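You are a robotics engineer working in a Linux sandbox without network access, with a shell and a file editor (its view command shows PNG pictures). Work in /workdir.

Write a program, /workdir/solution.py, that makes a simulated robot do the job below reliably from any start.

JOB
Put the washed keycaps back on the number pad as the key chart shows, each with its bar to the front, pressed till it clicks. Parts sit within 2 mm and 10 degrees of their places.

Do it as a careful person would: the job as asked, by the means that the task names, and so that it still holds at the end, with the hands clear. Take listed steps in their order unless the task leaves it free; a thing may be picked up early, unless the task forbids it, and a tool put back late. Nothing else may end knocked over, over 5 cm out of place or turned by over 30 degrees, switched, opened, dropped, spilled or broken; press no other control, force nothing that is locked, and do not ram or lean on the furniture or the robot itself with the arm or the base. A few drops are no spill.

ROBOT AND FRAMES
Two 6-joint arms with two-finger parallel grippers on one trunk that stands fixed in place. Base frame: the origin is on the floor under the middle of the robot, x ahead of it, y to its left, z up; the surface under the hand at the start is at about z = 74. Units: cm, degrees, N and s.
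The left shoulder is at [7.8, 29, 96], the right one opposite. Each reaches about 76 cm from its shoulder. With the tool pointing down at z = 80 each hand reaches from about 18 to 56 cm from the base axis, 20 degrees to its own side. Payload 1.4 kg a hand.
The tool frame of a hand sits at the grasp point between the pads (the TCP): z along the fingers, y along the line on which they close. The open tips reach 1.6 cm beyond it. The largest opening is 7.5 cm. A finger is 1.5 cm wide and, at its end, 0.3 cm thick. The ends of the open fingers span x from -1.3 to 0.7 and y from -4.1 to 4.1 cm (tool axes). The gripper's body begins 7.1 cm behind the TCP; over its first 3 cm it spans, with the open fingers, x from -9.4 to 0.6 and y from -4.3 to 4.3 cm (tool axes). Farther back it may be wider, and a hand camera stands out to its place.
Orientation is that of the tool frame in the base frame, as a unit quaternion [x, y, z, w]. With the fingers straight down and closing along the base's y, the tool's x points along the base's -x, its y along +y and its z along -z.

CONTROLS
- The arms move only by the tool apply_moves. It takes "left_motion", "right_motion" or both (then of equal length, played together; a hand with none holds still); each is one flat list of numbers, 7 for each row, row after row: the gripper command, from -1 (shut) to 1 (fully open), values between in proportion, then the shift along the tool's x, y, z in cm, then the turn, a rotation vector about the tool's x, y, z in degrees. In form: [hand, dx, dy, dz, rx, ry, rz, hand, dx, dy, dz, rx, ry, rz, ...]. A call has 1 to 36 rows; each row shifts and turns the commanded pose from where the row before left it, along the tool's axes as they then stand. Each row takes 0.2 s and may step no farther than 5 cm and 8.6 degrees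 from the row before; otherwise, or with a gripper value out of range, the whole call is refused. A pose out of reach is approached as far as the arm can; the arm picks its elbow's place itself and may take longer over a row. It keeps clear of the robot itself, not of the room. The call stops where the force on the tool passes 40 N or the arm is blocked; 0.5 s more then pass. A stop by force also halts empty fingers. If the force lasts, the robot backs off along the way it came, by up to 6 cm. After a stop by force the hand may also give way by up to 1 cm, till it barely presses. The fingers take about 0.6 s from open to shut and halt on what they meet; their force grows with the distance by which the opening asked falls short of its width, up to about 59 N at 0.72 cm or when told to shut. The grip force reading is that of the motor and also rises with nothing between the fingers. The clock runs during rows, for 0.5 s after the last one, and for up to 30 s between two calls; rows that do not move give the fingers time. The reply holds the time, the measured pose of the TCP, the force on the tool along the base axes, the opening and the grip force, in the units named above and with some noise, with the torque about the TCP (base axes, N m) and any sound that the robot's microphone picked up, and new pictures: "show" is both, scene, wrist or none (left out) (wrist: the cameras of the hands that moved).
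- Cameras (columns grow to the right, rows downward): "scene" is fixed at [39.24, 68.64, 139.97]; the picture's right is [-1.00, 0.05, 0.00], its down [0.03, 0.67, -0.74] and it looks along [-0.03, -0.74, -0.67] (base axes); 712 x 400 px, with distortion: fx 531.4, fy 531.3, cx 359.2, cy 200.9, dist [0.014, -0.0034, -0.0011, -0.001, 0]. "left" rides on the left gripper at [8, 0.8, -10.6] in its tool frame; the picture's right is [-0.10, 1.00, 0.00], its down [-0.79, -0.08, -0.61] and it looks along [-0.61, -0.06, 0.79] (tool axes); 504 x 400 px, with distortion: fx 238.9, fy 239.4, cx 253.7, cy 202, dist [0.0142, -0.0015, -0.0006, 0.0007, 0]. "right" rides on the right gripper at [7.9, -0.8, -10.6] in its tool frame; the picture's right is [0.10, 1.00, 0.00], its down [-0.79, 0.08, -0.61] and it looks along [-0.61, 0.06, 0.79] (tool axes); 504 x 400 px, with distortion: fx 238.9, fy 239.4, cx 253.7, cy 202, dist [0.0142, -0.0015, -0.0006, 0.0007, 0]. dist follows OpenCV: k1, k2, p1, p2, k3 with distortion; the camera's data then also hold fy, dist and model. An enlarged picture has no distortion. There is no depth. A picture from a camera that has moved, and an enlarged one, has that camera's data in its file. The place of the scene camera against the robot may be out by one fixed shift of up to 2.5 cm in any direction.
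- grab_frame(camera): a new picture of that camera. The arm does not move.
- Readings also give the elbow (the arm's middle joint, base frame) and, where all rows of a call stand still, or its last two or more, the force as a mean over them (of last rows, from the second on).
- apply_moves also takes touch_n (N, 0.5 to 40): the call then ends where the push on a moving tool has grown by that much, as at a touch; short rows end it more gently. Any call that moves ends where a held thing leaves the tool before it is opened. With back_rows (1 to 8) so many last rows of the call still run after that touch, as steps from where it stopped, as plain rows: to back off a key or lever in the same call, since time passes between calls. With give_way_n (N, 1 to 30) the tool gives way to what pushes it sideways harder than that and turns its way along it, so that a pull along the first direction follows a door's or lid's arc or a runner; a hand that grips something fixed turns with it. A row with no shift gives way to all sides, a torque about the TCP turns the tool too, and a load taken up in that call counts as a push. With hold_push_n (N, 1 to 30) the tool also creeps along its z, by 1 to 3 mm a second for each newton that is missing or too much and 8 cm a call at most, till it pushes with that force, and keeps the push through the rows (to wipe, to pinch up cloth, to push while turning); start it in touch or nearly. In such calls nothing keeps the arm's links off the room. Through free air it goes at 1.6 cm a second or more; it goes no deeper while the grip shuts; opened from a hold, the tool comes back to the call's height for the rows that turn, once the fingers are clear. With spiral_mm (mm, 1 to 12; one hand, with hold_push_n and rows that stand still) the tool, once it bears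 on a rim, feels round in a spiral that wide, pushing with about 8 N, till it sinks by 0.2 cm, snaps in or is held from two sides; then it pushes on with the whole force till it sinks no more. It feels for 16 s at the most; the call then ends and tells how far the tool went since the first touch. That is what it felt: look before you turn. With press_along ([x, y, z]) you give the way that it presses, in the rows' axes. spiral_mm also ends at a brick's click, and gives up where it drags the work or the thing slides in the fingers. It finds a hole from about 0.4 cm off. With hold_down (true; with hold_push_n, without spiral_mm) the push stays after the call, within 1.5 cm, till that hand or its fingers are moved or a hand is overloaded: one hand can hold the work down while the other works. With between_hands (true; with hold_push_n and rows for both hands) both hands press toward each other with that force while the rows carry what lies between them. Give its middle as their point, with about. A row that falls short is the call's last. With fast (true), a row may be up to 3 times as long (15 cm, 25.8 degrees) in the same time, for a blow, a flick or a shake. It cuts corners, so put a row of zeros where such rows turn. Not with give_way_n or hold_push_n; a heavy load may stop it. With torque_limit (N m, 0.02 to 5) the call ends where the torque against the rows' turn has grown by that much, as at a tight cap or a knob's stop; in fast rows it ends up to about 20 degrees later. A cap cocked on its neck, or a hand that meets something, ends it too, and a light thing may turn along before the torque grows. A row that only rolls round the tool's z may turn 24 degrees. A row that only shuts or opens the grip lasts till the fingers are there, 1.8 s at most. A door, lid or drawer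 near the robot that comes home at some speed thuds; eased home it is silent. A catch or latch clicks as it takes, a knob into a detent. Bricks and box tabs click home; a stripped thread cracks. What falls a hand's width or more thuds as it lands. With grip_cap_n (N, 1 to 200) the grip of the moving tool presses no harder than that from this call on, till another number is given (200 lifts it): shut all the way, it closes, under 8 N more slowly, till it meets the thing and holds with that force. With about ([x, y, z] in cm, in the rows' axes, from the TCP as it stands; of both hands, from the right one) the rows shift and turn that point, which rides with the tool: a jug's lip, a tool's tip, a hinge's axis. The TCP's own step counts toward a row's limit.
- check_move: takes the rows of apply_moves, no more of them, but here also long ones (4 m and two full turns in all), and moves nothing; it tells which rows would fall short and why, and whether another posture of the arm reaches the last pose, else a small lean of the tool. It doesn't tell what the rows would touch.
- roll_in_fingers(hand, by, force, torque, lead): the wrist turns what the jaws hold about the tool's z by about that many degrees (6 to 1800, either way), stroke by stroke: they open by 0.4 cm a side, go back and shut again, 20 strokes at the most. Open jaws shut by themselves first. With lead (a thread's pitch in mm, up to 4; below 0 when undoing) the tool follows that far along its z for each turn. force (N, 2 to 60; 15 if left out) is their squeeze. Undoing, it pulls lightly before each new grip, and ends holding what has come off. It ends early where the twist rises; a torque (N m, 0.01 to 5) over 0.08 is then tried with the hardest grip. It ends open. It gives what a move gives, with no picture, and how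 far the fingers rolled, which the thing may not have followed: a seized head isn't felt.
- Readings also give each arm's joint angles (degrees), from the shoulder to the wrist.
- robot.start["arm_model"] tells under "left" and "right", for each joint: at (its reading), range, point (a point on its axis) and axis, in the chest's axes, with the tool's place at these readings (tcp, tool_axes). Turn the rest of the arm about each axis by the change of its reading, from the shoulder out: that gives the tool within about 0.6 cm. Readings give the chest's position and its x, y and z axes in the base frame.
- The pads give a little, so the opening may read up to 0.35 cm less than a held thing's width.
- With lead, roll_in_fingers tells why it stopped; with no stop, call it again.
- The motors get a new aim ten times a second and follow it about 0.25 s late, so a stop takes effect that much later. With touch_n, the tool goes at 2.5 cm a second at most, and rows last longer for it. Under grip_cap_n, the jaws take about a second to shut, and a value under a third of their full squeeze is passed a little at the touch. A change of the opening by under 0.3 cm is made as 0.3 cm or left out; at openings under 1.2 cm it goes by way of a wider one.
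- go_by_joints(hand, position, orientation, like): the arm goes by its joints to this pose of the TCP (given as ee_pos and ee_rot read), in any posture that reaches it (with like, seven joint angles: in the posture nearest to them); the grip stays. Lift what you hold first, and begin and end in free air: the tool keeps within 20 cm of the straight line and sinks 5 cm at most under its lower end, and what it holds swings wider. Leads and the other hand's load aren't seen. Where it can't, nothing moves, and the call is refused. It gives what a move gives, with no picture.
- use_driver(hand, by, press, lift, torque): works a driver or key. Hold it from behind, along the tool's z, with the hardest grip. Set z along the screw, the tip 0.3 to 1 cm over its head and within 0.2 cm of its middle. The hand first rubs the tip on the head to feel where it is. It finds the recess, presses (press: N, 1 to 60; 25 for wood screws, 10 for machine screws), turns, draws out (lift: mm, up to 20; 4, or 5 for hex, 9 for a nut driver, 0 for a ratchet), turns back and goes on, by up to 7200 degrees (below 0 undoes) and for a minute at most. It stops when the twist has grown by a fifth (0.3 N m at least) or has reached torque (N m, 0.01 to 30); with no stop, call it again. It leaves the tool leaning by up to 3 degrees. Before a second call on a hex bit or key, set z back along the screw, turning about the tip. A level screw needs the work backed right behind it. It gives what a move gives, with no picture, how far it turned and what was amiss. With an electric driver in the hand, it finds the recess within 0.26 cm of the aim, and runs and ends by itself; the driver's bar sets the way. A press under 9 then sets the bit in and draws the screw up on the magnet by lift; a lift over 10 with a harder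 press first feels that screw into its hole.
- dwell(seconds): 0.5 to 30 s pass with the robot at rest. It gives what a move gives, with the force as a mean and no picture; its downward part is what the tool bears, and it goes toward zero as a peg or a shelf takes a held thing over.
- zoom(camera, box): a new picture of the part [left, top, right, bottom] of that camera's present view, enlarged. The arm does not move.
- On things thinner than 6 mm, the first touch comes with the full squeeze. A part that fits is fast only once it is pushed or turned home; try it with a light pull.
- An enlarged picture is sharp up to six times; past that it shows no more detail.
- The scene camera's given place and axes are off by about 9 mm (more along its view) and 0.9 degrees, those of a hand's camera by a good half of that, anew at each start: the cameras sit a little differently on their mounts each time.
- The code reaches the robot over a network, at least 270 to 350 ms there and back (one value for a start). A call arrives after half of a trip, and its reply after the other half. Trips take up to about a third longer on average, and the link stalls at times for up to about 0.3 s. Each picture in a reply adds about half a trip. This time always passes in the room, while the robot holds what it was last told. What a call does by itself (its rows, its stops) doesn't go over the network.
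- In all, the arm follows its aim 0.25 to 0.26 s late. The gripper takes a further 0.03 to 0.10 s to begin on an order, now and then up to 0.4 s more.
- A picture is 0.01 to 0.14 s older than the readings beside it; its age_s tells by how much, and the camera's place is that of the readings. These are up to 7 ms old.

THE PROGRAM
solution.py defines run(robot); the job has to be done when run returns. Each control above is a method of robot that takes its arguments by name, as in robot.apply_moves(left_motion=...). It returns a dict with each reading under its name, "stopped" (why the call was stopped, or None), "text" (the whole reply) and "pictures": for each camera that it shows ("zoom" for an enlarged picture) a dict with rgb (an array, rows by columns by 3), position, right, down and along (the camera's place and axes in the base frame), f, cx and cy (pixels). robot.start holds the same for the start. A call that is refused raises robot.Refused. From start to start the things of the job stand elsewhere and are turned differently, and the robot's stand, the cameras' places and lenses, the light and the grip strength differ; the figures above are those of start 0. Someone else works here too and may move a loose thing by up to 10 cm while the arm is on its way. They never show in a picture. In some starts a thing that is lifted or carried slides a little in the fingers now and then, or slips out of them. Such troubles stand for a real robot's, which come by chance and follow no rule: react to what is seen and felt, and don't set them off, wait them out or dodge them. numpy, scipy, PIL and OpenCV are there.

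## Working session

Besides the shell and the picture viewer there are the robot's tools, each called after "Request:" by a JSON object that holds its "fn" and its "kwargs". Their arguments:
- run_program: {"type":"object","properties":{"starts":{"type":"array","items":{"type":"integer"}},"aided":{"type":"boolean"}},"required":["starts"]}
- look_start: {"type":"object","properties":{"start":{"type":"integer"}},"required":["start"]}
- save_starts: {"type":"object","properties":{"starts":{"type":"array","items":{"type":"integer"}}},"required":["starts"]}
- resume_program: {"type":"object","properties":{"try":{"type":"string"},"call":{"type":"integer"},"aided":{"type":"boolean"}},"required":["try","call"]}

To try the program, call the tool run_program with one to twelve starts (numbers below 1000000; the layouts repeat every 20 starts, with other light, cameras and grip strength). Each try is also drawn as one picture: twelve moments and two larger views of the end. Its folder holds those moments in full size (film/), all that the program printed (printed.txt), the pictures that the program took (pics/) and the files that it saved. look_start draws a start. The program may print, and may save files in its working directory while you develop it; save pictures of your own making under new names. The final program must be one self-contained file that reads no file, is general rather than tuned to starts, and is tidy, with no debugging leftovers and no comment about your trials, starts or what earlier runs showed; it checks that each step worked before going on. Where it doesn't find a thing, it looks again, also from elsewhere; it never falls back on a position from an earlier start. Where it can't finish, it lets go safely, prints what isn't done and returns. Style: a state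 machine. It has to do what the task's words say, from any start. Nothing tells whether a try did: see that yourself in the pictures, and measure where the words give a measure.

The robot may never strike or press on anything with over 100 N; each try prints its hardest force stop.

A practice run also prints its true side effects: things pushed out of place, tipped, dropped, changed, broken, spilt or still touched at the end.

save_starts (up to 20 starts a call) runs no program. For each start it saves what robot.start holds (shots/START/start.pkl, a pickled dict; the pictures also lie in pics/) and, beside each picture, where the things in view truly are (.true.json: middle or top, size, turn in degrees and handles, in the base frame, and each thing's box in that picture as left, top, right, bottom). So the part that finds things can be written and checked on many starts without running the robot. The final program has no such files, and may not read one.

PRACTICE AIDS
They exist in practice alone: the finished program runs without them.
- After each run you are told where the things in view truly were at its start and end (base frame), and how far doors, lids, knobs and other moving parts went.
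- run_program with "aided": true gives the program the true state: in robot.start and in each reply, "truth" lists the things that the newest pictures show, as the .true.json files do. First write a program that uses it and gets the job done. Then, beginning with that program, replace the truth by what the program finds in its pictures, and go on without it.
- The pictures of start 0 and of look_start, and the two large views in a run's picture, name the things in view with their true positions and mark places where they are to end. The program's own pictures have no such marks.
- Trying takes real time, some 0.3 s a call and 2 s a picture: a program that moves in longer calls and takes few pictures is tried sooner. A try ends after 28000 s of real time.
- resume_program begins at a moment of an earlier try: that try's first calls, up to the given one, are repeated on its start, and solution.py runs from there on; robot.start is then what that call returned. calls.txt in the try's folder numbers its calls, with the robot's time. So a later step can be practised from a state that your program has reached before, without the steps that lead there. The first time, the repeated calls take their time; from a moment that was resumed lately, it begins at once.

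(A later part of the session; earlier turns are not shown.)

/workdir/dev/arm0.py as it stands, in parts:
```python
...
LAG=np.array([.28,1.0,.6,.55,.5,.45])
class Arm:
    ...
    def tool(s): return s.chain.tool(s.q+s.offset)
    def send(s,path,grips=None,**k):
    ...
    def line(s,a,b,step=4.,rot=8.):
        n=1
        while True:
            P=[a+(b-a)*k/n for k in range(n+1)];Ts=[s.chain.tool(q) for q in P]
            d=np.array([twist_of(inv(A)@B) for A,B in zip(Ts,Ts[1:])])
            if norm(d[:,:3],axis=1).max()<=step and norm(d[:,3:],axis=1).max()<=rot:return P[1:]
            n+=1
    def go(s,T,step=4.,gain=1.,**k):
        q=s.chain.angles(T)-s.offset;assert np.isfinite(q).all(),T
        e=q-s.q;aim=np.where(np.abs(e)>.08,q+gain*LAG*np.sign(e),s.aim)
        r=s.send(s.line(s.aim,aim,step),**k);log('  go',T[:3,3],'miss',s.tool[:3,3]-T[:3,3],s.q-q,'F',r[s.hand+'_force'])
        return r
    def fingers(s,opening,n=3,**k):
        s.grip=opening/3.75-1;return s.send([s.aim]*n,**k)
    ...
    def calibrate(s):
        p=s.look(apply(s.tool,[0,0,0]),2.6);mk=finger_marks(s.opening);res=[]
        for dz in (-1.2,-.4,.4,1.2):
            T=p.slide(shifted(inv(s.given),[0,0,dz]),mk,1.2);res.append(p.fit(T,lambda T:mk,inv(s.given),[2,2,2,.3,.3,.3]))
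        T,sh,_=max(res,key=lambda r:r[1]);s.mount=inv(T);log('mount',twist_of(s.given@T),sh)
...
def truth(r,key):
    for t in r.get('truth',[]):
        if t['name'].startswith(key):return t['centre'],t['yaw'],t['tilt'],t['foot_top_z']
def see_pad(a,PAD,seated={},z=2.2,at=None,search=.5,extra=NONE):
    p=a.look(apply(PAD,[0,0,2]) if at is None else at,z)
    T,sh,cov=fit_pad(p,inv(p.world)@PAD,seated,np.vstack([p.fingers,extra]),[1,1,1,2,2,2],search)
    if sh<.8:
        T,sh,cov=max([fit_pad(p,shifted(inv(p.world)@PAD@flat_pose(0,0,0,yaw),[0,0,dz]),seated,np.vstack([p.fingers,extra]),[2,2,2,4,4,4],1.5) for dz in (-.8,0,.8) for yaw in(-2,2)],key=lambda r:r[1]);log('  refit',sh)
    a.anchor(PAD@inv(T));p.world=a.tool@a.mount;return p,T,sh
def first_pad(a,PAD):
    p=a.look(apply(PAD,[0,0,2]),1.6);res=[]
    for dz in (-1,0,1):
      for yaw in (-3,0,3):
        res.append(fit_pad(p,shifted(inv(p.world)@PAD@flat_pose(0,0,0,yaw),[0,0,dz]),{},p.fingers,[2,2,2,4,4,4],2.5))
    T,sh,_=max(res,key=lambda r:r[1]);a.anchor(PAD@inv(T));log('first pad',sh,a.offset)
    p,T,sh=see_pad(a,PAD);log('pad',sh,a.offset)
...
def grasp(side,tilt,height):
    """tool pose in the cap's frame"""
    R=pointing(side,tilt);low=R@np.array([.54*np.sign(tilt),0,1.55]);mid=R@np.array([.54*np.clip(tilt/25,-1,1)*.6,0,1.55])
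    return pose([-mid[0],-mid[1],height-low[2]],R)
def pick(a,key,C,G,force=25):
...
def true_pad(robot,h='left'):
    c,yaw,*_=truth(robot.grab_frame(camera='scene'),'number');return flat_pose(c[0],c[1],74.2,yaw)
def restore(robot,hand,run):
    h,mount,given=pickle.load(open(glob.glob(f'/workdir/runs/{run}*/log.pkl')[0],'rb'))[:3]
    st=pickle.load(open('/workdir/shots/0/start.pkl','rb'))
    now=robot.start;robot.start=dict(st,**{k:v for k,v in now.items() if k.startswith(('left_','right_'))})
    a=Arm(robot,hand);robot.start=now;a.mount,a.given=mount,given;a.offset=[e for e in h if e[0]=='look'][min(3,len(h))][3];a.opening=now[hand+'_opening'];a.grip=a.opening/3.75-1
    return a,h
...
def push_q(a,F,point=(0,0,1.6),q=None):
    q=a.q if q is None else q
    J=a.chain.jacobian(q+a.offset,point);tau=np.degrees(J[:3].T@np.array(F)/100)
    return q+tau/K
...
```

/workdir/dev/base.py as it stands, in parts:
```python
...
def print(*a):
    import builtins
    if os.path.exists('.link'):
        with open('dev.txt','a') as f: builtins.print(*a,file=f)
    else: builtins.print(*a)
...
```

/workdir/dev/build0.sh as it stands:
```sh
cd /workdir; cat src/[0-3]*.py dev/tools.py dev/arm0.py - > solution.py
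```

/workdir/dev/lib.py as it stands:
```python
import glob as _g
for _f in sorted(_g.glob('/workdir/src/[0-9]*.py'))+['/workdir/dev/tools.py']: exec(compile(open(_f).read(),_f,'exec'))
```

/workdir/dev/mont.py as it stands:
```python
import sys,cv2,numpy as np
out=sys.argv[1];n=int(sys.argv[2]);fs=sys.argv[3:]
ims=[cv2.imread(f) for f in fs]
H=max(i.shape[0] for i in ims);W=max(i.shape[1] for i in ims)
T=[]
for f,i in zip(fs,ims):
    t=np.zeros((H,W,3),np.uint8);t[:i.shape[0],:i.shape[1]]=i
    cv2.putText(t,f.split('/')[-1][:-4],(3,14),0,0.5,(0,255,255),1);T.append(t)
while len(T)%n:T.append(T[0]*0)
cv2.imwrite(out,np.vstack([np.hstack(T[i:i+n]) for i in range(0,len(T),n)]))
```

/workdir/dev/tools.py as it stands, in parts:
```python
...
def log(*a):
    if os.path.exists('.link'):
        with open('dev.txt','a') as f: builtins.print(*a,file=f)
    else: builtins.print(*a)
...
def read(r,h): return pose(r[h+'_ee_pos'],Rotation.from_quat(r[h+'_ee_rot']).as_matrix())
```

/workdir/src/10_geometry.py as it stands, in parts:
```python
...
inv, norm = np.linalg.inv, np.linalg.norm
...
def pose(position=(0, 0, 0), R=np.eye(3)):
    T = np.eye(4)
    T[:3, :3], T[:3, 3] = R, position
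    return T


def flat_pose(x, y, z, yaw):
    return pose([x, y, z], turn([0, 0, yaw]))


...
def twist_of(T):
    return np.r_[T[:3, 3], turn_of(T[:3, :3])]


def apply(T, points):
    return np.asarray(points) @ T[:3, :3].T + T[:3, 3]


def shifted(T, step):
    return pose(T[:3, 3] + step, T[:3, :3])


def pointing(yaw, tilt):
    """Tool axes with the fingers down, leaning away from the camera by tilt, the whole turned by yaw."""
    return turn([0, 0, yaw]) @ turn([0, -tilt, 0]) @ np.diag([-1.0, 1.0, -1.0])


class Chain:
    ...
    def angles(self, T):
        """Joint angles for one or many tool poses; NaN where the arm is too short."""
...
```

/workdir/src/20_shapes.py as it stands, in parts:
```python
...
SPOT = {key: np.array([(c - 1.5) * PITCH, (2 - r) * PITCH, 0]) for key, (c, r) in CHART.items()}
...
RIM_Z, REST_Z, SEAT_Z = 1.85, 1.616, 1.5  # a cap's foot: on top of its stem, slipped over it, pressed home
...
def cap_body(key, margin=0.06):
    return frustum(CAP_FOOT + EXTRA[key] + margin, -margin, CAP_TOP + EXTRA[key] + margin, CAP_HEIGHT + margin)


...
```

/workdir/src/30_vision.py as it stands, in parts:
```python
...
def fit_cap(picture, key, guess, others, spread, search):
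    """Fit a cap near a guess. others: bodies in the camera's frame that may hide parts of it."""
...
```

```bash
cd /workdir; cat >> dev/arm0.py <<'E'
def land(a,q,rise=1.2,force=3,rows=5):
    T=a.chain.tool(q);up=a.chain.angles(shifted(T,[0,0,rise]))-q
    minor=np.abs(up)<.5;up=np.where(minor,[.45,.5,.5,.5,.5,.5],up);d=-np.sign(up)
    top=q+up-d*LAG;path=a.line(a.aim,top,1.5)+[top]
    for k in range(1,rows+1):
        s=np.where(minor,min(1,2*k/rows),k/rows);path.append(q+up*(1-s)+d*LAG)
    if force:path.append(push_q(a,[0,0,-force],q=q)+d*LAG)
    return a.send(path+[path[-1]])
def both2(a,key,H,PAD,spot,seated={},z=3.2):
    p,T,sh=see_pad(a,PAD,seated,z,apply(a.tool@H,[0,0,-.5]),.4,cap_body(key,.1)[None]@inv(H)@a.mount)
    U,sh2,_=fit_cap(p,key,inv(a.mount)@H,p.fingers,[.3,.3,.3,5,5,5],.3)
    rel=inv(T)@U;return a.mount@U,twist_of(pose(-SPOT[spot])@rel),round(sh,2),round(sh2,2)
E
sh dev/build0.sh <<'E'
def run(robot):
  L=Arm(robot,'left');R=Arm(robot,'right');data=[]
  try:
    R.go(pose([26,-42,96],pointing(0,0)))
    L.go(pose([35,40,90],pointing(0,0)));L.fingers(3.2);L.calibrate()
    PAD=true_pad(robot)
    L.go(pose([45,7,83],pointing(-20,5)));first_pad(L,PAD)
    key='star';C=flat_pose(40.3,17.8,74,-68)
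    G=grasp(90,10,.7);H=pick(L,key,C,G,30)
    for spot in ('one','five','zero','seven','dot','three'):
        S=PAD@pose(SPOT[spot]+[0,0,RIM_Z])
        L.go(shifted(S@inv(H),[0,0,1.2]));H,rel,*sh=both2(L,key,H,PAD,spot);log(spot,'hover',rel,sh,'inhand',twist_of(G@H))
        q=L.chain.angles(S@inv(H))-L.offset
        for i in range(7):
            r=land(L,q);H,rel,*sh=both2(L,key,H,PAD,spot)
            log('  land',rel,sh,'q-err',L.q-q,'inhand',twist_of(G@H),truth(robot.zoom(camera='left',box=[150,120,350,279]),key) if i==6 else '')
            data.append((spot,q.copy(),L.q.copy(),rel,H))
            if rel[2]>1.73:
                d=PAD[:3,:3]@np.r_[rel[:2],0];q=L.chain.angles(shifted(L.chain.tool(q),-d))
        L.go(shifted(L.tool,[0,0,1.5]))
  finally:
    pickle.dump((L.hist,L.mount,L.given,data),open('log.pkl','wb'))
E
```

```text
(no output)
```

Request:
{"fn": "run_program", "kwargs": {"starts": [20], "aided": true}}

```text
start 20: the program ran to its end; ended at 218 s after 130 calls; force stops 0; side effects: none; picture: runs/013_start20/film.png
truly, at the start (base frame, cm): number pad middle [48.5, 5.0, 74.7], turned -90.0 degrees; lock keycap middle [39.6, 0.9, 74.5], turned -57.0 degrees; slash keycap middle [45.7, -8.4, 74.5], turned -91.0 degrees; star keycap middle [40.3, 17.8, 74.5], turned -68.0 degrees; minus keycap middle [36.8, 26.2, 74.5], turned -72.0 degrees; seven keycap middle [51.2, -6.4, 74.5], turned -27.0 degrees; eight keycap middle [58.1, 23.3, 74.5], turned -100.0 degrees; nine keycap middle [30.0, -7.2, 74.5], turned -62.0 degrees; plus keycap middle [34.1, 7.1, 74.5], turned -98.0 degrees; four keycap middle [55.6, 12.7, 74.5], turned -93.0 degrees; five keycap middle [54.7, -12.1, 74.5], turned -80.0 degrees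; six keycap middle [38.9, -3.8, 74.5], turned -64.0 degrees; one keycap middle [55.8, -3.2, 74.5], turned -73.0 degrees; two keycap middle [45.5, -24.0, 74.5], turned -11.0 degrees; three keycap middle [53.9, 22.4, 74.5], turned -109.0 degrees; enter keycap middle [50.9, 27.0, 74.5], turned -128.0 degrees
truly, at the end (base frame, cm): number pad middle [48.3, 5.3, 74.7], turned -91.0 degrees; lock keycap middle [39.6, 0.9, 74.5], turned -57.0 degrees; slash keycap middle [45.7, -8.4, 74.5], turned -91.0 degrees; star keycap middle [46.5, 8.2, 76.4], turned -95.0 degrees; minus keycap middle [36.8, 26.2, 74.5], turned -72.0 degrees; seven keycap middle [51.2, -6.4, 74.5], turned -27.0 degrees; eight keycap middle [58.1, 23.3, 74.5], turned -100.0 degrees; nine keycap middle [30.0, -7.2, 74.5], turned -62.0 degrees; plus keycap middle [34.1, 7.1, 74.5], turned -98.0 degrees; four keycap middle [55.6, 12.7, 74.5], turned -93.0 degrees; six keycap middle [38.9, -3.8, 74.5], turned -64.0 degrees; one keycap middle [55.8, -3.2, 74.5], turned -73.0 degrees; two keycap middle [45.5, -24.0, 74.5], turned -11.0 degrees; three keycap middle [53.9, 22.4, 74.5], turned -109.0 degrees; enter keycap middle [50.9, 27.0, 74.5], turned -128.0 degrees; zero keycap middle [54.7, -20.9, 74.5], turned -100.0 degrees
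```

```bash
cd /workdir; cat runs/013*/dev.txt | cut -c1-220
```

```text
  go [ 26. -42.  96.] miss [ 0.02 -0.15  0.13] [-0.09 -0.09 -0.23  0.06 -0.26 -0.21] F [1.3, -0.3, 1.3]
  go [35. 40. 90.] miss [-0.32  0.43 -0.3 ] [ 0.61  0.34  0.38 -0.16  0.53  0.37] F [0.2, -0.3, 0.6]
mount [ 0.07 -0.11 -0.    0.11  0.5  -0.29] 0.9545454545454546
  go [45.  7. 83.] miss [ 0.16 -0.25 -0.16] [-0.12 -0.12  0.53 -1.2  -0.12 -0.05] F [-5.2, 2.7, -0.3]
first pad 0.9554054054054054 [ 0.92  3.03 -4.66  4.1   0.38 -0.13]
pad 0.9769647696476965 [ 0.88  3.05 -4.76  4.22  0.47 -0.18]
  go [40.17 17.75 79.32] miss [-0.01  0.06  0.09] [ 0.12 -0.01 -0.22  0.4  -0.1   0.17] F [3.4, -1.7, 0.3]
cap [41.17 17.88 74.03] -67.00369978292036 1.3851981492329646 1.0
  go [41.03 17.77 77.55] miss [-0.21 -0.05 -0.04] [ 0.04 -0.03  0.17  0.17 -0.49  0.03] F [-3.0, 1.1, 1.4]
cap [41.01 17.64 73.85] -68.26647336854793 0.937482517088445 1.0
  go [40.86 17.56 76.17] miss [-0.23  0.14 -0.15] [ 0.05  0.19  0.1   0.29  0.1  -0.08] F [0.3, -0.7, 0.5]
cap [41.   17.58 73.79] -67.95998441596775 0.9584063558390609 1.0 off [ 0.16  0.25  0.09 -0.17  0.17  0.23]
  go [40.85 17.49 76.11] miss [-0.19  0.01 -0.17] [-0.04  0.3  -0.03  0.22 -0.1  -0.  ] F [-0.8, 0.3, 1.4]
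cap [40.98 17.58 73.8 ] -67.57519593081126 1.2293983898067549 1.0 off [0.21 0.08 0.19 0.1  0.38 0.49]
  go [40.85 17.47 76.12] miss [0.   0.09 0.04] [ 0.18  0.03 -0.17  0.31 -0.13  0.12] F [-1.3, 0.0, -2.0]
cap [41.04 17.66 73.91] -68.31127212782468 0.8031572262063027 1.0 off [ 0.06 -0.08  0.06 -1.    0.35 -0.58]
shut 1.35 28.9
held [-0.01 -0.05 -0.12 -0.17 -0.28 -0.49] 1.0
  go [41.02 17.5  79.9 ] miss [ 0.18 -0.1   0.1 ] [-0.09 -0.09 -0.11 -0.23  0.07 -0.1 ] F [0.1, -0.5, -2.0]
held [-0.   -0.04 -0.12 -0.14 -0.36 -0.54] 1.0 1.35
  go [46.49  7.84 79.69] miss [ 0.03 -0.08 -0.23] [-0.04 -0.01  0.58 -0.9  -0.04 -0.29] F [-3.6, 2.5, -0.9]
one hover [-0.15 -0.19  2.94  0.57 -0.13  0.06] [np.float64(0.97), np.float64(1.0)] inhand [-0.   -0.08 -0.07  0.25 -0.42 -0.6 ]
  land [ 0.04  0.07  1.59  1.33 -2.44 -0.03] [np.float64(0.99), np.float64(1.0)] q-err [-0.03  0.14  0.31 -0.26 -0.07  0.07] inhand [ 0.03  0.01 -0.21  1.67 -2.96 -0.26] 
   TEXT ['stopped in row 5 (left hand): the held thing left the tool; the commanded pose is now the measured one']
  land [-0.13 -0.09  3.2   7.54 10.48  0.81] [np.float64(0.96), np.float64(0.44)] q-err [ 0.3  -1.11 -0.8   2.09  0.14  0.3 ] inhand [ 0.07 -0.29  0.1   7.88  9.74  0.63] 
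  land [-0.1  -0.04  1.75  6.83 14.    3.13] [np.float64(1.0), np.float64(0.7)] q-err [-0.11  0.15  0.06  0.3  -0.01 -0.11] inhand [-0.24 -0.05 -0.16  7.44 13.25  2.93] 
  land [-0.1  -0.01  1.71  7.18 13.69  3.27] [np.float64(0.98), np.float64(0.67)] q-err [-0.13  0.22 -0.07  0.56  0.09 -0.08] inhand [-0.27 -0.   -0.2   7.88 12.69  3.11] 
  land [-0.1   0.01  1.61  4.03 10.82  2.95] [np.float64(0.99), np.float64(0.7)] q-err [-0.06 -0.01  0.31  0.1  -0.09 -0.02] inhand [-0.31 -0.06 -0.31  4.58 10.14  2.73] 
  land [-0.1   0.02  1.64  3.61 13.55  3.32] [np.float64(0.99), np.float64(0.7)] q-err [-0.16  0.01  0.28  0.2   0.06  0.09] inhand [-0.33 -0.01 -0.3   4.12 12.7   3.3 ] 
  land [-0.11 -0.02  1.74  6.83 13.1   2.68] [np.float64(0.98), np.float64(0.74)] q-err [-0.15  0.07  0.25  0.15 -0.04  0.01] inhand [-0.36 -0.04 -0.17  7.38 12.33  2.63] ([46.5, 7.9, 76.4], -95.0, 6, [75.8, 77.1])
  go [46.49  7.57 79.93] miss [-0.32  0.17 -0.52] [ 0.05  0.61  0.12  0.28 -0.14 -0.  ] F [-0.8, 0.8, -1.3]
  go [48.71  6.13 79.75] miss [ 0.02  0.23 -0.22] [ 0.1   0.09  0.26 -0.18  0.48  0.  ] F [-6.0, 3.2, 0.2]
five hover [ 0.2  -0.12  2.71 -1.05 -0.44 -0.44] [np.float64(0.9), np.float64(0.33)] inhand [-0.39 -0.18 -0.25  6.48 11.35  2.53]
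  land [-0.48 -0.7   0.85  1.96 -0.03  0.04] [np.float64(0.89), np.float64(0.3)] q-err [-0.13  0.35  1.54 -0.68  0.12 -0.04] inhand [-0.42 -0.24 -0.44  9.43 10.85  2.07] 
  land [-0.44 -0.63  0.65 -0.61  0.96  0.73] [np.float64(0.89), np.float64(0.37)] q-err [-0.09  0.77  0.74 -0.2   0.2   0.21] inhand [-0.37 -0.25 -0.62  6.97 11.58  3.25] 
  land [-0.17 -0.86  0.56  0.52 -0.61 -0.09] [np.float64(0.89), np.float64(0.34)] q-err [-0.13  0.73  0.77 -0.19  0.2   0.05] inhand [-0.18 -0.43 -0.81  8.07 10.12  2.11] 
  land [-0.07 -0.72  0.37  1.15 -2.04 -1.01] [np.float64(0.89), np.float64(0.52)] q-err [-0.18  0.87  1.18 -0.34  0.45 -0.05] inhand [ 0.09 -0.1  -0.71  8.94  8.43  0.92] 
  land [ 0.3  -0.69  0.26 -0.41 -7.89 -4.28] [np.float64(0.9), np.float64(0.29)] q-err [-0.07  0.39  1.58 -0.71  0.11 -0.01] inhand [ 0.27 -0.12 -1.12  6.85  3.23 -2.54] 
  land [ 0.48 -0.32 -0.45 -3.62 -7.24 -4.69] [np.float64(0.88), np.float64(0.48)] q-err [-0.12  0.72  1.35 -0.24  0.23  0.02] inhand [ 0.48  0.54 -1.58  4.13  3.51 -2.65] 
  land [ 0.52 -0.23 -0.76 -7.21 -7.52 -4.79] [np.float64(0.91), np.float64(0.3)] q-err [-0.17  0.66  0.93 -0.14  0.34  0.04] inhand [ 0.31  0.49 -2.08  0.18  3.15 -2.31] ([46.6, 7.9, 76.4], -94.0, 0, [75.9, 77.0])
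  go [48.25  6.56 79.26] miss [-0.38  0.22 -0.34] [ 0.03  0.55 -0.2   0.91  0.06  0.03] F [-1.5, 0.7, -1.6]
  go [44.05  7.43 81.63] miss [-0.14  0.09 -0.06] [ 0.1  -0.06  0.26  0.07 -0.26  0.15] F [4.0, -2.0, -0.9]
  refit 0.965675057208238
zero hover [-0.75 -1.04  2.53 -6.13  0.02  0.07] [np.float64(0.97), np.float64(0.17)] inhand [-0.07  0.23 -2.11 -5.3   3.57 -1.79]
  land [-0.24 -0.89  1.11  0.88 -0.84  0.68] [np.float64(0.98), np.float64(0.07)] q-err [-0.14  0.89  1.12  0.03 -0.11 -0.06] inhand [ 0.25  0.39 -1.82 -2.8   1.76 -1.04] 
  land [-0.26 -0.86  1.1   1.72  1.39  1.51] [np.float64(0.99), np.float64(0.04)] q-err [-0.11  0.94  1.32 -0.21  0.09 -0.01] inhand [ 0.32  0.41 -1.72 -2.01  3.78 -0.31] 
  land [-0.33 -0.96  1.53  2.28  0.64  0.36] [np.float64(1.0), np.float64(0.04)] q-err [-0.08  0.92  1.43 -0.04  0.02 -0.07] inhand [ 0.41  0.44 -1.27 -1.21  2.93 -1.6 ] 
  land [-0.51 -0.5   1.6  -4.77 -0.54 -0.56] [np.float64(0.99), np.float64(0.43)] q-err [-0.06  0.89  1.21 -0.19 -0.01 -0.05] inhand [ 0.11  0.69 -1.33 -8.62  2.07 -2.32] 
  land [-0.32 -0.58  1.6  -9.32 -0.56 -0.63] [np.float64(0.99), np.float64(0.55)] q-err [-0.06  0.95  1.24 -0.05  0.03  0.01] inhand [  0.38   0.73  -1.28 -12.99   1.95  -2.23] 
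  land [ -0.51  -0.62   1.63 -10.31  -0.94  -1.1 ] [np.float64(0.99), np.float64(0.45)] q-err [-0.04  0.96  1.15 -0.12  0.02 -0.01] inhand [  0.12   0.6   -1.27 -14.15   1.64  -2.69] 
  land [-0.37 -0.69  1.71 -9.59 -1.22 -1.38] [np.float64(0.99), np.float64(0.52)] q-err [-0.05  0.87  1.45 -0.2   0.01  0.2 ] inhand [  0.38   0.66  -1.12 -13.3    1.24  -2.79] ([46.6, 7.9, 76.4], -94.0, 0, [75.9, 77.0])
  go [42.97  7.77 80.77] miss [-0.34  0.18 -0.33] [ 0.    0.09  0.65 -0.12 -0.06  0.04] F [-0.1, 0.9, -0.8]
  go [48.81  8.25 80.4 ] miss [-0.08  0.15 -0.18] [ 0.11 -0.1   0.65 -0.59 -0.1   0.39] F [-4.1, 2.1, 1.2]
seven hover [ 0.5  -1.11  3.17 -7.78 -0.71 -0.49] [np.float64(0.88), np.float64(0.69)] inhand [  0.5   -0.14  -0.64 -20.96   1.04  -2.45]
  refit 0.7961783439490446
  land [-0.95 -1.06  0.42 -5.18 -4.98  0.2 ] [np.float64(0.8), np.float64(0.44)] q-err [-0.02  1.06  1.56  0.09 -0.24 -0.05] inhand [  0.62   0.09  -0.57 -23.92  -5.07  -1.46] 
  refit 0.79375
  land [-0.72 -1.33  0.66 -3.5  -3.96  0.43] [np.float64(0.79), np.float64(0.34)] q-err [-0.17  1.19  1.65  0.11 -0.3  -0.01] inhand [  0.78   0.17  -0.16 -21.92  -4.08  -1.17] 
  land [-0.92 -1.92  1.25 -6.46 -2.48 -0.59] [np.float64(0.8), np.float64(0.34)] q-err [-0.03  1.04  1.94  0.14 -0.37  0.06] inhand [  0.71  -0.11   0.58 -24.69  -2.78  -2.42] 
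  land [-0.76 -1.63  1.66 -7.05 -0.89 -0.45] [np.float64(0.82), np.float64(0.39)] q-err [ 0.    1.01  1.61  0.04 -0.61  0.  ] inhand [  0.68   0.03   0.74 -25.54  -0.72  -2.62] 
  land [-0.63 -1.56  1.62 -7.18 -0.86 -2.14] [np.float64(0.81), np.float64(0.0)] q-err [ 0.13  1.16  1.43  0.11 -0.4   0.1 ] inhand [  0.96  -0.06   0.76 -25.78  -1.3   -4.4 ] 
  land [ -0.72  -1.99   1.9  -13.98  -0.63  -3.67] [np.float64(0.82), np.float64(0.53)] q-err [ 0.03  0.84  1.57  0.16 -0.43  0.09] inhand [  0.76  -0.38   0.97 -32.66  -1.07  -5.89] 
  refit 0.7807228915662651
  land [ -0.16  -0.93   2.18 -24.97  -0.18  -1.12] [np.float64(0.78), np.float64(0.77)] q-err [ 0.18  0.92  1.63 -0.11 -0.55  0.17] inhand [  0.6   -1.22   1.68 -43.71   0.2   -3.47] ([46.6, 7.9, 76.4], -94.0, 0, [75.9, 
  go [50.27  8.66 78.82] miss [-0.36  0.14 -0.53] [-0.07  0.34  0.56 -0.17  0.08 -0.08] F [1.0, -0.2, -2.5]
  go [45.    4.7  78.44] miss [-0.28  0.26 -0.19] [ 0.13 -0.25  0.7  -0.03 -0.45  0.28] F [2.6, -1.2, -2.6]
  refit 0.6551724137931034
dot hover [-0.86 -0.07  2.59  6.76 -0.02  0.38] [np.float64(0.66), np.float64(0.5)] inhand [  0.57  -1.09   1.39 -36.29   0.38  -2.23]
  refit 0.5904977375565611
  land [-0.32  0.43  1.61  2.07  0.26  0.66] [np.float64(0.59), np.float64(0.43)] q-err [ 0.12  0.43  0.35 -0.17 -0.31  0.16] inhand [  0.54  -0.53   1.15 -33.85   0.21  -1.59] 
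  refit 0.6197802197802198
  land [ 0.07  0.09  1.9  -0.62 -0.97 -5.72] [np.float64(0.62), np.float64(0.5)] q-err [ 0.19  0.47  0.32 -0.18 -0.48  0.3 ] inhand [  0.93  -0.67   1.61 -36.44  -2.86  -7.21] 
  refit 0.6589861751152074
  land [  0.22   0.69   1.88   5.21   2.16 -10.68] [np.float64(0.66), np.float64(0.5)] q-err [ 0.12  0.31  0.12 -0.63 -0.43  0.03] inhand [  0.86  -0.54   1.07 -31.22  -0.97 -13.45] 
  refit 0.5566037735849056
  land [ 0.01 -0.79  1.51  5.28 -1.99 -8.12] [np.float64(0.56), np.float64(0.26)] q-err [ 0.17  0.32  0.32  0.28 -0.74  0.18] inhand [  1.13  -0.89   1.28 -30.15  -4.57  -9.16] 
  refit 0.5260416666666666
  land [ 0.03 -0.87  1.38  5.79 -2.76 -6.2 ] [np.float64(0.53), np.float64(0.35)] q-err [ 0.14  0.36  0.41 -0.05 -0.69 -0.08] inhand [  1.07  -1.06   1.24 -29.91  -4.55  -7.36] 
  refit 0.5228426395939086
  land [-0.35 -0.78  1.68  9.85 -0.83 -4.77] [np.float64(0.52), np.float64(0.47)] q-err [ 0.11  0.46  0.24  0.04 -0.74  0.1 ] inhand [  0.69  -0.85   1.47 -25.76  -2.25  -6.35] 
  refit 0.5742092457420924
  land [-0.43 -1.67  1.77  8.25 -2.86 -7.88] [np.float64(0.57), np.float64(0.44)] q-err [ 0.08  0.42  0.37 -0.2  -0.67  0.01] inhand [  0.56  -1.47   2.02 -27.52  -5.17  -8.81] ([46.5, 7.9, 76.4], -94.0, 0, [75.9, 77.0])
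  go [43.9   5.08 78.49] miss [ 0.06 -0.12  0.14] [ 0.02 -0.22  0.23 -0.55 -0.24 -0.02] F [-0.6, 0.9, -1.2]
  go [47.53  4.73 78.16] miss [-0.15  0.22 -0.11] [ 0.16 -0.33  0.87 -0.56 -0.21  0.08] F [-2.8, 1.7, 0.3]
three hover [ 0.23  0.02  2.44 -1.33 -0.94 -0.48] [np.float64(0.82), np.float64(0.32)] inhand [  0.61  -1.42   1.58 -28.96  -5.94  -8.9 ]
  refit 0.7743055555555556
  land [-0.23  0.47  1.86  3.16  0.14 -0.36] [np.float64(0.77), np.float64(0.32)] q-err [ 0.14 -0.12  0.3  -0.16 -0.34  0.16] inhand [  0.81  -1.2    1.41 -25.71  -6.18  -9.39] 
  refit 0.7526501766784452
  land [-0.22 -0.18  1.48  6.21 -0.27  0.06] [np.float64(0.75), np.float64(0.59)] q-err [ 0.18  0.37  0.02  0.13 -0.74  0.23] inhand [  0.61  -1.25   1.41 -22.07  -6.79  -8.41] 
  refit 0.7590987868284229
  land [-0.21 -0.1   1.48  8.49 -0.41 -0.18] [np.float64(0.76), np.float64(0.52)] q-err [ 0.2   0.21  0.38 -0.38 -0.8   0.1 ] inhand [  0.53  -1.21   1.39 -19.98  -6.94  -8.98] 
  refit 0.7751277683134583
  land [-0.2   0.11  1.45 14.62  0.25 -0.98] [np.float64(0.78), np.float64(0.26)] q-err [ 0.2   0.11  0.19 -0.34 -0.64  0.11] inhand [  0.39  -1.27   1.15 -14.08  -7.09 -10.04] 
  refit 0.7790893760539629
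  land [-0.19  0.15  1.42 14.06 -1.23 -2.03] [np.float64(0.78), np.float64(0.2)] q-err [ 0.13  0.26  0.07 -0.36 -0.47 -0.09] inhand [  0.26  -1.26   1.13 -14.8   -8.95 -11.2 ] 
  refit 0.7701342281879194
  land [-0.21  0.34  1.37 14.82  1.62 -0.93] [np.float64(0.77), np.float64(0.41)] q-err [ 0.1   0.23  0.2   0.48 -0.35  0.13] inhand [  0.62  -0.81   1.05 -13.16  -6.83 -10.5 ] 
  refit 0.7798634812286689
  land [ 0.32  0.86  1.5  23.73  2.16 -0.79] [np.float64(0.78), np.float64(0.74)] q-err [ 0.06  0.27 -0.14 -0.18 -0.42 -0.08] inhand [  0.73  -0.74   0.91  -4.93  -6.34 -10.54] ([46.5, 8.2, 76.4], -95.0, 0, [75.9, 77.0])
  go [47.15  4.31 78.76] miss [-0.24  0.02 -0.22] [ 0.02  0.17 -0.07  0.55 -0.51 -0.1 ] F [1.7, -2.7, -2.0]
```

```bash
cd /workdir; sed -n 20,32p runs/013*/calls.txt; cat > /tmp/a.py <<'E'
exec(open('/workdir/dev/lib.py').read())
h=pickle.load(open('runs/013_start20/log.pkl','rb'))[0]
for i,e in enumerate(h[:30]):print(i,e[0],e[3]['clock'] if e[0]=='move' else '',len(e[1]))
E
python3 /tmp/a.py | tail -12
```

```text
20 27.8 s zoom
21 29.0 s apply_moves
22 29.4 s zoom
23 31.0 s apply_moves
24 31.4 s zoom
25 34.4 s apply_moves
26 34.8 s zoom
27 36.8 s apply_moves
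28 37.1 s zoom
29 39.9 s apply_moves
30 40.2 s zoom
31 43.6 s apply_moves
32 44.1 s zoom
18 move 29.0 1
19 look  9
20 move 31.0 3
21 look  9
22 move 34.4 10
23 look  9
24 move 36.8 12
25 look  9
26 move 39.9 9
27 look  9
28 move 43.6 12
29 look  9
```

```bash
cd /workdir; cat >> dev/arm0.py <<'E'
def restore3(robot,hand,run,i):
    a,h=restore(robot,hand,run);a.aim=h[i][1][-1].copy();a.offset=[e for e in h[i:] if e[0]=='look'][1][3].copy();a.grip=-1;return a
E
sh dev/build0.sh <<'E'
def run(robot):
  try:
    L=restore3(robot,'left','013',24);key='star';spot='one'
    PAD=flat_pose(48.5,5,74.2,-90);G=grasp(90,10,.7);H=inv(G)
    for z in (3.2,5):
        H,rel,*sh=both2(L,key,H,PAD,spot,z=z);log(rel,sh,twist_of(G@H))
    q0=L.q.copy()
    for F in (8,13,17,21,25):
        q=push_q(L,[0,0,-F],H[:3,3])+[0,.8,.3,0,0,0]
        r=L.send(L.line(L.aim,q,2)+[q]*2);log(F,L.aim-L.q,r['left_ee_pos'],r['left_force'],L.opening)
        H,rel,*sh=both2(L,key,H,PAD,spot);log('    ',rel,sh,twist_of(G@H))
        if r['stopped'] or 'snap' in r['text']:break
    L.send(L.line(L.aim,q0,3)+[q0]);H,rel,*sh=both2(L,key,H,PAD,spot);log('eased',rel,sh,twist_of(G@H))
    L.fingers(L.opening+.5,2);log(L.opening)
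    L.go(shifted(L.tool,[0,0,2]))
    p,T,sh=see_pad(L,PAD,{},3);U,sh2,_=fit_cap(p,key,T@pose(SPOT[spot]+[0,0,1.5]),p.fingers,[.3,.3,.3,5,5,5],.3);log(twist_of(pose(-SPOT[spot])@inv(T)@U),sh,sh2)
    log(truth(robot.grab_frame(camera='left'),'star'))
  finally:
    pickle.dump((L.hist,L.mount,L.given),open('log.pkl','wb'))
E
```

```text
(no output)
```

Request:
{"fn": "resume_program", "kwargs": {"try": "013_start20", "call": 27, "aided": true}}

```text
start 20: the program ran to its end; ended at 56 s after 18 calls; force stops 0; side effects: none; picture: runs/014_start20/film.png
truly, at the start (base frame, cm): number pad middle [48.5, 5.0, 74.7], turned -90.0 degrees; lock keycap middle [39.6, 0.9, 74.5], turned -57.0 degrees; slash keycap middle [45.7, -8.4, 74.5], turned -91.0 degrees; star keycap middle [40.3, 17.8, 74.5], turned -68.0 degrees; minus keycap middle [36.8, 26.2, 74.5], turned -72.0 degrees; seven keycap middle [51.2, -6.4, 74.5], turned -27.0 degrees; eight keycap middle [58.1, 23.3, 74.5], turned -100.0 degrees; nine keycap middle [30.0, -7.2, 74.5], turned -62.0 degrees; plus keycap middle [34.1, 7.1, 74.5], turned -98.0 degrees; four keycap middle [55.6, 12.7, 74.5], turned -93.0 degrees; five keycap middle [54.7, -12.1, 74.5], turned -80.0 degrees; six keycap middle [38.9, -3.8, 74.5], turned -64.0 degrees; one keycap middle [55.8, -3.2, 74.5], turned -73.0 degrees; two keycap middle [45.5, -24.0, 74.5], turned -11.0 degrees; three keycap middle [53.9, 22.4, 74.5], turned -109.0 degrees; enter keycap middle [50.9, 27.0, 74.5], turned -128.0 degrees
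truly, at the end (base frame, cm): number pad middle [48.5, 5.0, 74.7], turned -90.0 degrees; lock keycap middle [39.6, 0.9, 74.5], turned -57.0 degrees; slash keycap middle [45.7, -8.4, 74.5], turned -91.0 degrees; star keycap middle [46.5, 7.9, 76.4], turned -96.0 degrees; minus keycap middle [36.8, 26.2, 74.5], turned -72.0 degrees; seven keycap middle [51.2, -6.4, 74.5], turned -27.0 degrees; eight keycap middle [58.1, 23.3, 74.5], turned -100.0 degrees; nine keycap middle [30.0, -7.2, 74.5], turned -62.0 degrees; plus keycap middle [34.1, 7.1, 74.5], turned -98.0 degrees; four keycap middle [55.6, 12.7, 74.5], turned -93.0 degrees; five keycap middle [54.7, -12.1, 74.5], turned -80.0 degrees; six keycap middle [38.9, -3.8, 74.5], turned -64.0 degrees; one keycap middle [55.8, -3.2, 74.5], turned -73.0 degrees; three keycap middle [53.9, 22.4, 74.5], turned -109.0 degrees; enter keycap middle [50.9, 27.0, 74.5], turned -128.0 degrees; zero keycap middle [54.7, -20.9, 74.5], turned -100.0 degrees
```

```bash
cd /workdir; cat runs/014*/dev.txt | cut -c1-220; python3 dev/mont.py v/m.png 3 $(ls runs/014*/pics/*zoom*.png | tail -9)
```

```text
[-0.13 -0.09  3.2   7.27 10.39  0.68] [np.float64(0.96), np.float64(0.52)] [ 0.07 -0.29  0.09  7.6   9.62  0.49]
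[-0.13 -0.07  3.18  7.97 10.39  0.77] [np.float64(0.96), np.float64(0.44)] [ 0.06 -0.27  0.09  8.26  9.63  0.57]
8 [-0.51  3.34  1.72 -1.75 -0.25 -0.52] [46.18, 8.23, 80.01] [-0.8, -1.0, -1.0] 0.0
     [-0.87 -0.06  3.28  7.56 10.55  0.53] [np.float64(0.98), np.float64(0.25)] [0.1  0.03 0.13 8.83 8.74 0.48]
13 [-0.74  4.12  2.1  -2.13 -0.29 -0.47] [45.58, 9.39, 79.31] [-1.4, 0.4, 0.4] 0.0
     [-1.72 -0.46  2.79  7.42 13.79 -4.69] [np.float64(0.87), np.float64(0.23)] [ 0.45  0.3   0.27 10.88 10.33 -4.75]
17 [-0.68  4.32  1.87 -2.27 -0.32 -0.36] [44.54, 10.69, 77.62] [-0.1, -0.3, 0.2] 0.0
  refit 0.7794871794871795
     [-2.84 -1.46  1.17 -1.52 11.35 -0.32] [np.float64(0.78), np.float64(0.27)] [ 0.7   0.38  0.37  4.66  6.08 -0.99]
21 [-0.73  4.81  2.01 -3.13  0.18 -0.56] [43.51, 11.88, 75.53] [-0.3, -1.1, 5.6] 0.0
     [-4.39 -2.48 -0.52 -4.46 12.22 -0.2 ] [np.float64(1.0), np.float64(0.22)] [ 0.36  0.49  0.65  4.83  5.31 -1.09]
25 [-0.3   7.73  3.48 -6.21  0.47 -0.66] [43.53, 11.91, 75.33] [2.4, -2.9, 15.3] 0.0
     [-4.06 -2.48 -0.56 -3.91 13.14 -0.89] [np.float64(1.0), np.float64(0.0)] [ 0.68  0.45  0.69  5.6   6.86 -1.83]
eased [-0.56  1.68  5.95  7.65 16.65  2.32] [np.float64(0.92), np.float64(0.32)] [ 0.74  0.24  0.69  6.48 15.12  1.53]
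0.6
  go [47.85  9.12 83.82] miss [ 0.5  -0.44  3.21] [-0.2  -2.49 -2.88  2.91  0.01 -0.07] F [-0.5, 0.6, -0.7]
[ 0.03  0.01  1.62  0.61 -0.02 -6.2 ] 0.9442658092175777 1.0
([46.5, 7.9, 76.4], -96.0, 0, [75.9, 77.0])
```

View /workdir/v/m.png

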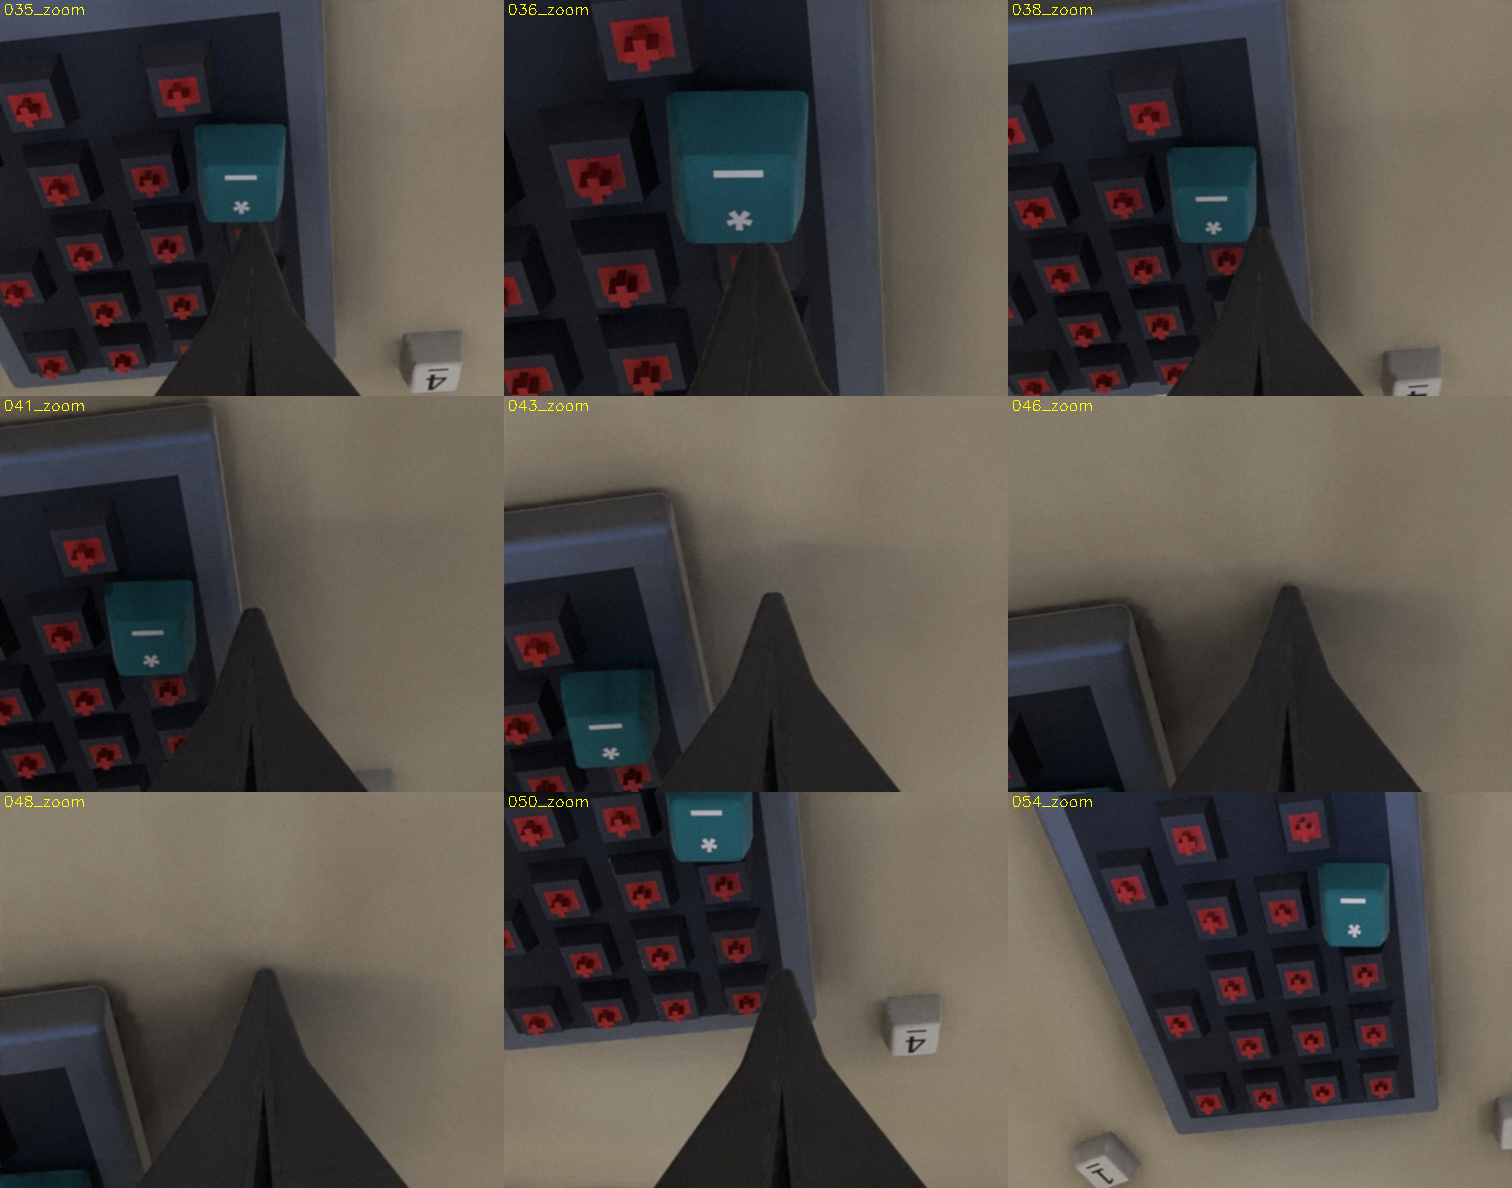

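```bash
cd /workdir; sed -i "s/'013',24)/'013',22)/" solution.py
```

```text
(no output)
```

Request:
{"fn": "resume_program", "kwargs": {"try": "013_start20", "call": 25, "aided": true}}

```text
start 20: the program ran to its end; ended at 47 s after 14 calls; force stops 0; side effects: none; picture: runs/015_start20/film.png
truly, at the start (base frame, cm): number pad middle [48.5, 5.0, 74.7], turned -90.0 degrees; lock keycap middle [39.6, 0.9, 74.5], turned -57.0 degrees; slash keycap middle [45.7, -8.4, 74.5], turned -91.0 degrees; star keycap middle [40.3, 17.8, 74.5], turned -68.0 degrees; minus keycap middle [36.8, 26.2, 74.5], turned -72.0 degrees; seven keycap middle [51.2, -6.4, 74.5], turned -27.0 degrees; eight keycap middle [58.1, 23.3, 74.5], turned -100.0 degrees; nine keycap middle [30.0, -7.2, 74.5], turned -62.0 degrees; plus keycap middle [34.1, 7.1, 74.5], turned -98.0 degrees; four keycap middle [55.6, 12.7, 74.5], turned -93.0 degrees; five keycap middle [54.7, -12.1, 74.5], turned -80.0 degrees; six keycap middle [38.9, -3.8, 74.5], turned -64.0 degrees; one keycap middle [55.8, -3.2, 74.5], turned -73.0 degrees; two keycap middle [45.5, -24.0, 74.5], turned -11.0 degrees; three keycap middle [53.9, 22.4, 74.5], turned -109.0 degrees; enter keycap middle [50.9, 27.0, 74.5], turned -128.0 degrees
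truly, at the end (base frame, cm): number pad middle [48.5, 5.0, 74.7], turned -90.0 degrees; lock keycap middle [39.6, 0.9, 74.5], turned -57.0 degrees; slash keycap middle [45.7, -8.4, 74.5], turned -91.0 degrees; star keycap middle [46.5, 7.9, 76.3], turned -90.0 degrees; minus keycap middle [36.8, 26.2, 74.5], turned -72.0 degrees; seven keycap middle [51.2, -6.4, 74.5], turned -27.0 degrees; eight keycap middle [58.1, 23.3, 74.5], turned -100.0 degrees; nine keycap middle [30.0, -7.2, 74.5], turned -62.0 degrees; plus keycap middle [34.1, 7.1, 74.5], turned -98.0 degrees; four keycap middle [55.6, 12.7, 74.5], turned -93.0 degrees; five keycap middle [54.7, -12.1, 74.5], turned -80.0 degrees; six keycap middle [38.9, -3.8, 74.5], turned -64.0 degrees; one keycap middle [55.8, -3.2, 74.5], turned -73.0 degrees; two keycap middle [45.5, -24.0, 74.5], turned -11.0 degrees; three keycap middle [53.9, 22.4, 74.5], turned -109.0 degrees; enter keycap middle [50.9, 27.0, 74.5], turned -128.0 degrees
```

```bash
cd /workdir; cat runs/015*/dev.txt | cut -c1-220; python3 dev/mont.py v/m.png 3 $(ls runs/015*/pics/*zoom*.png | tail -6)
```

```text
[ 0.04  0.07  1.58  1.2  -2.4   0.03] [np.float64(0.98), np.float64(1.0)] [ 0.03  0.01 -0.22  1.54 -2.93 -0.21]
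[ 0.05  0.07  1.57  1.21 -2.49 -0.07] [np.float64(0.98), np.float64(1.0)] [ 0.03  0.02 -0.22  1.55 -3.   -0.29]
8 [-0.1   3.16  1.72 -0.22  0.17 -0.07] [46.13, 7.05, 78.45] [-0.7, -0.2, 9.9] 1.3
     [ 0.04  0.04  1.58  1.39 -2.35  0.01] [np.float64(0.99), np.float64(1.0)] [ 0.04  0.01 -0.2   1.78 -2.92 -0.22]
13 [-0.1   4.67  2.56 -0.32  0.44  0.01] [46.08, 7.15, 78.28] [-0.1, 0.5, 14.7] 1.3
     [ 0.02  0.05  1.51  3.33 -2.25 -0.34] [np.float64(0.99), np.float64(1.0)] [ 0.04  0.06 -0.21  3.77 -2.8  -0.56]
   TEXT ['heard: snap']
17 [ 0.02  5.83  3.46 -0.49  0.42  0.02] [46.09, 7.17, 78.09] [1.6, -0.9, 19.8] 1.31
     [ 0.    0.03  1.46  1.84 -0.41 -0.17] [np.float64(0.98), np.float64(1.0)] [ 0.01  0.03 -0.18  2.31 -0.99 -0.38]
eased [ 0.    0.02  1.47  0.48 -0.15 -0.23] [np.float64(0.99), np.float64(1.0)] [ 0.   -0.   -0.21  0.95 -0.72 -0.41]
1.8
  go [46.55  7.82 80.22] miss [ 0.06  0.08 -0.16] [ 0.1   0.33 -0.22  0.04  0.03  0.1 ] F [0.8, -0.8, -1.8]
[ 0.    0.03  1.48  0.73  0.09 -0.36] 0.9144079885877318 1.0
([46.5, 7.9, 76.3], -90.0, 0, [75.7, 76.8])
```

View /workdir/v/m.png

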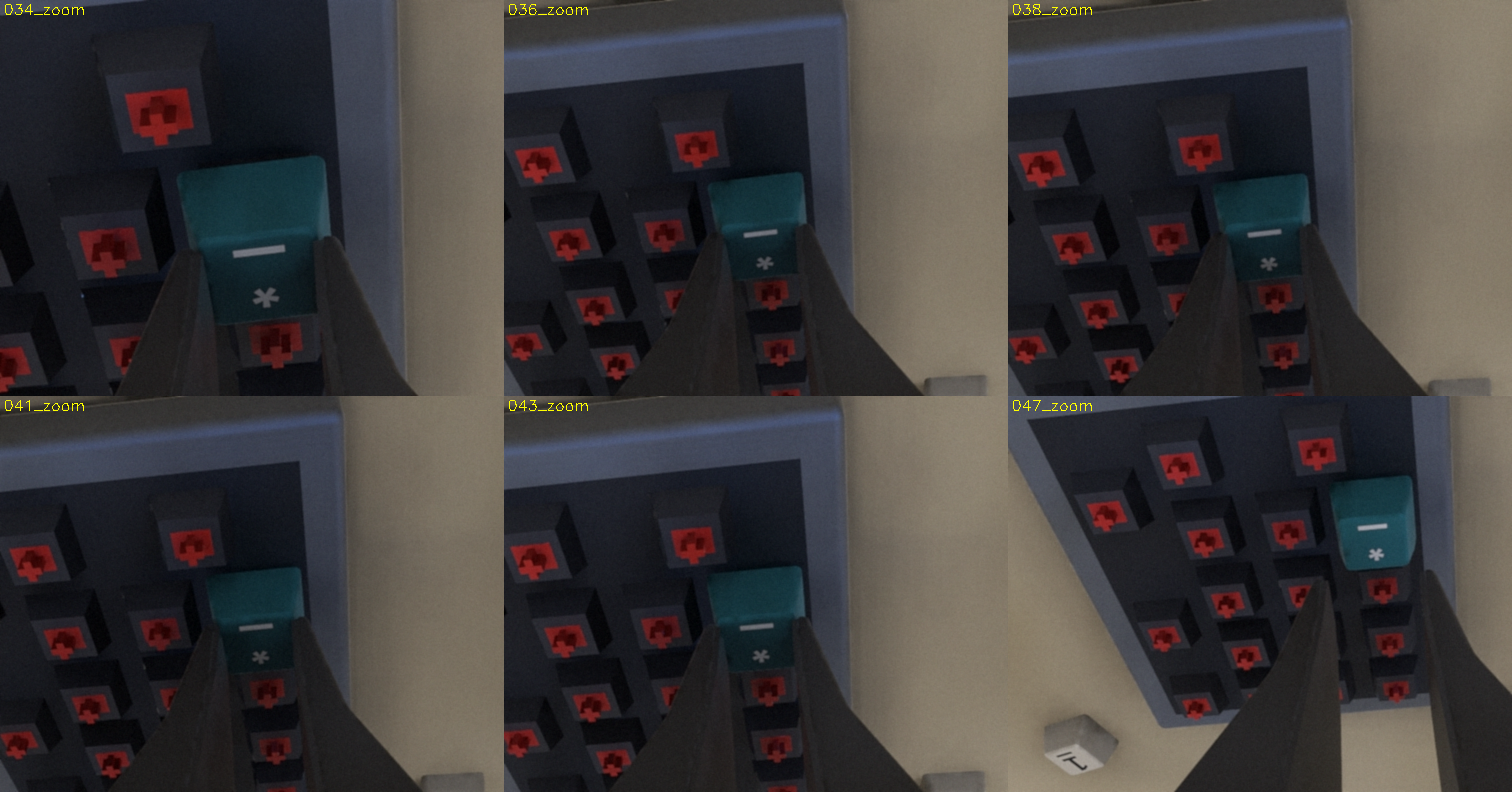

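```bash
cd /workdir; python3 - <<'E'
import cv2,numpy as np
T=[]
for s in (3,5,6,7,9,11,17,18,13):
    i=cv2.imread(f'shots/{s}/pics/000_scene.png');i=cv2.resize(i,(600,337));cv2.putText(i,str(s),(4,20),0,.7,(0,255,255),2);T.append(i)
cv2.imwrite('v/m.png',np.vstack([np.hstack(T[i:i+3]) for i in (0,3,6)]))
E
```

```text
(no output)
```

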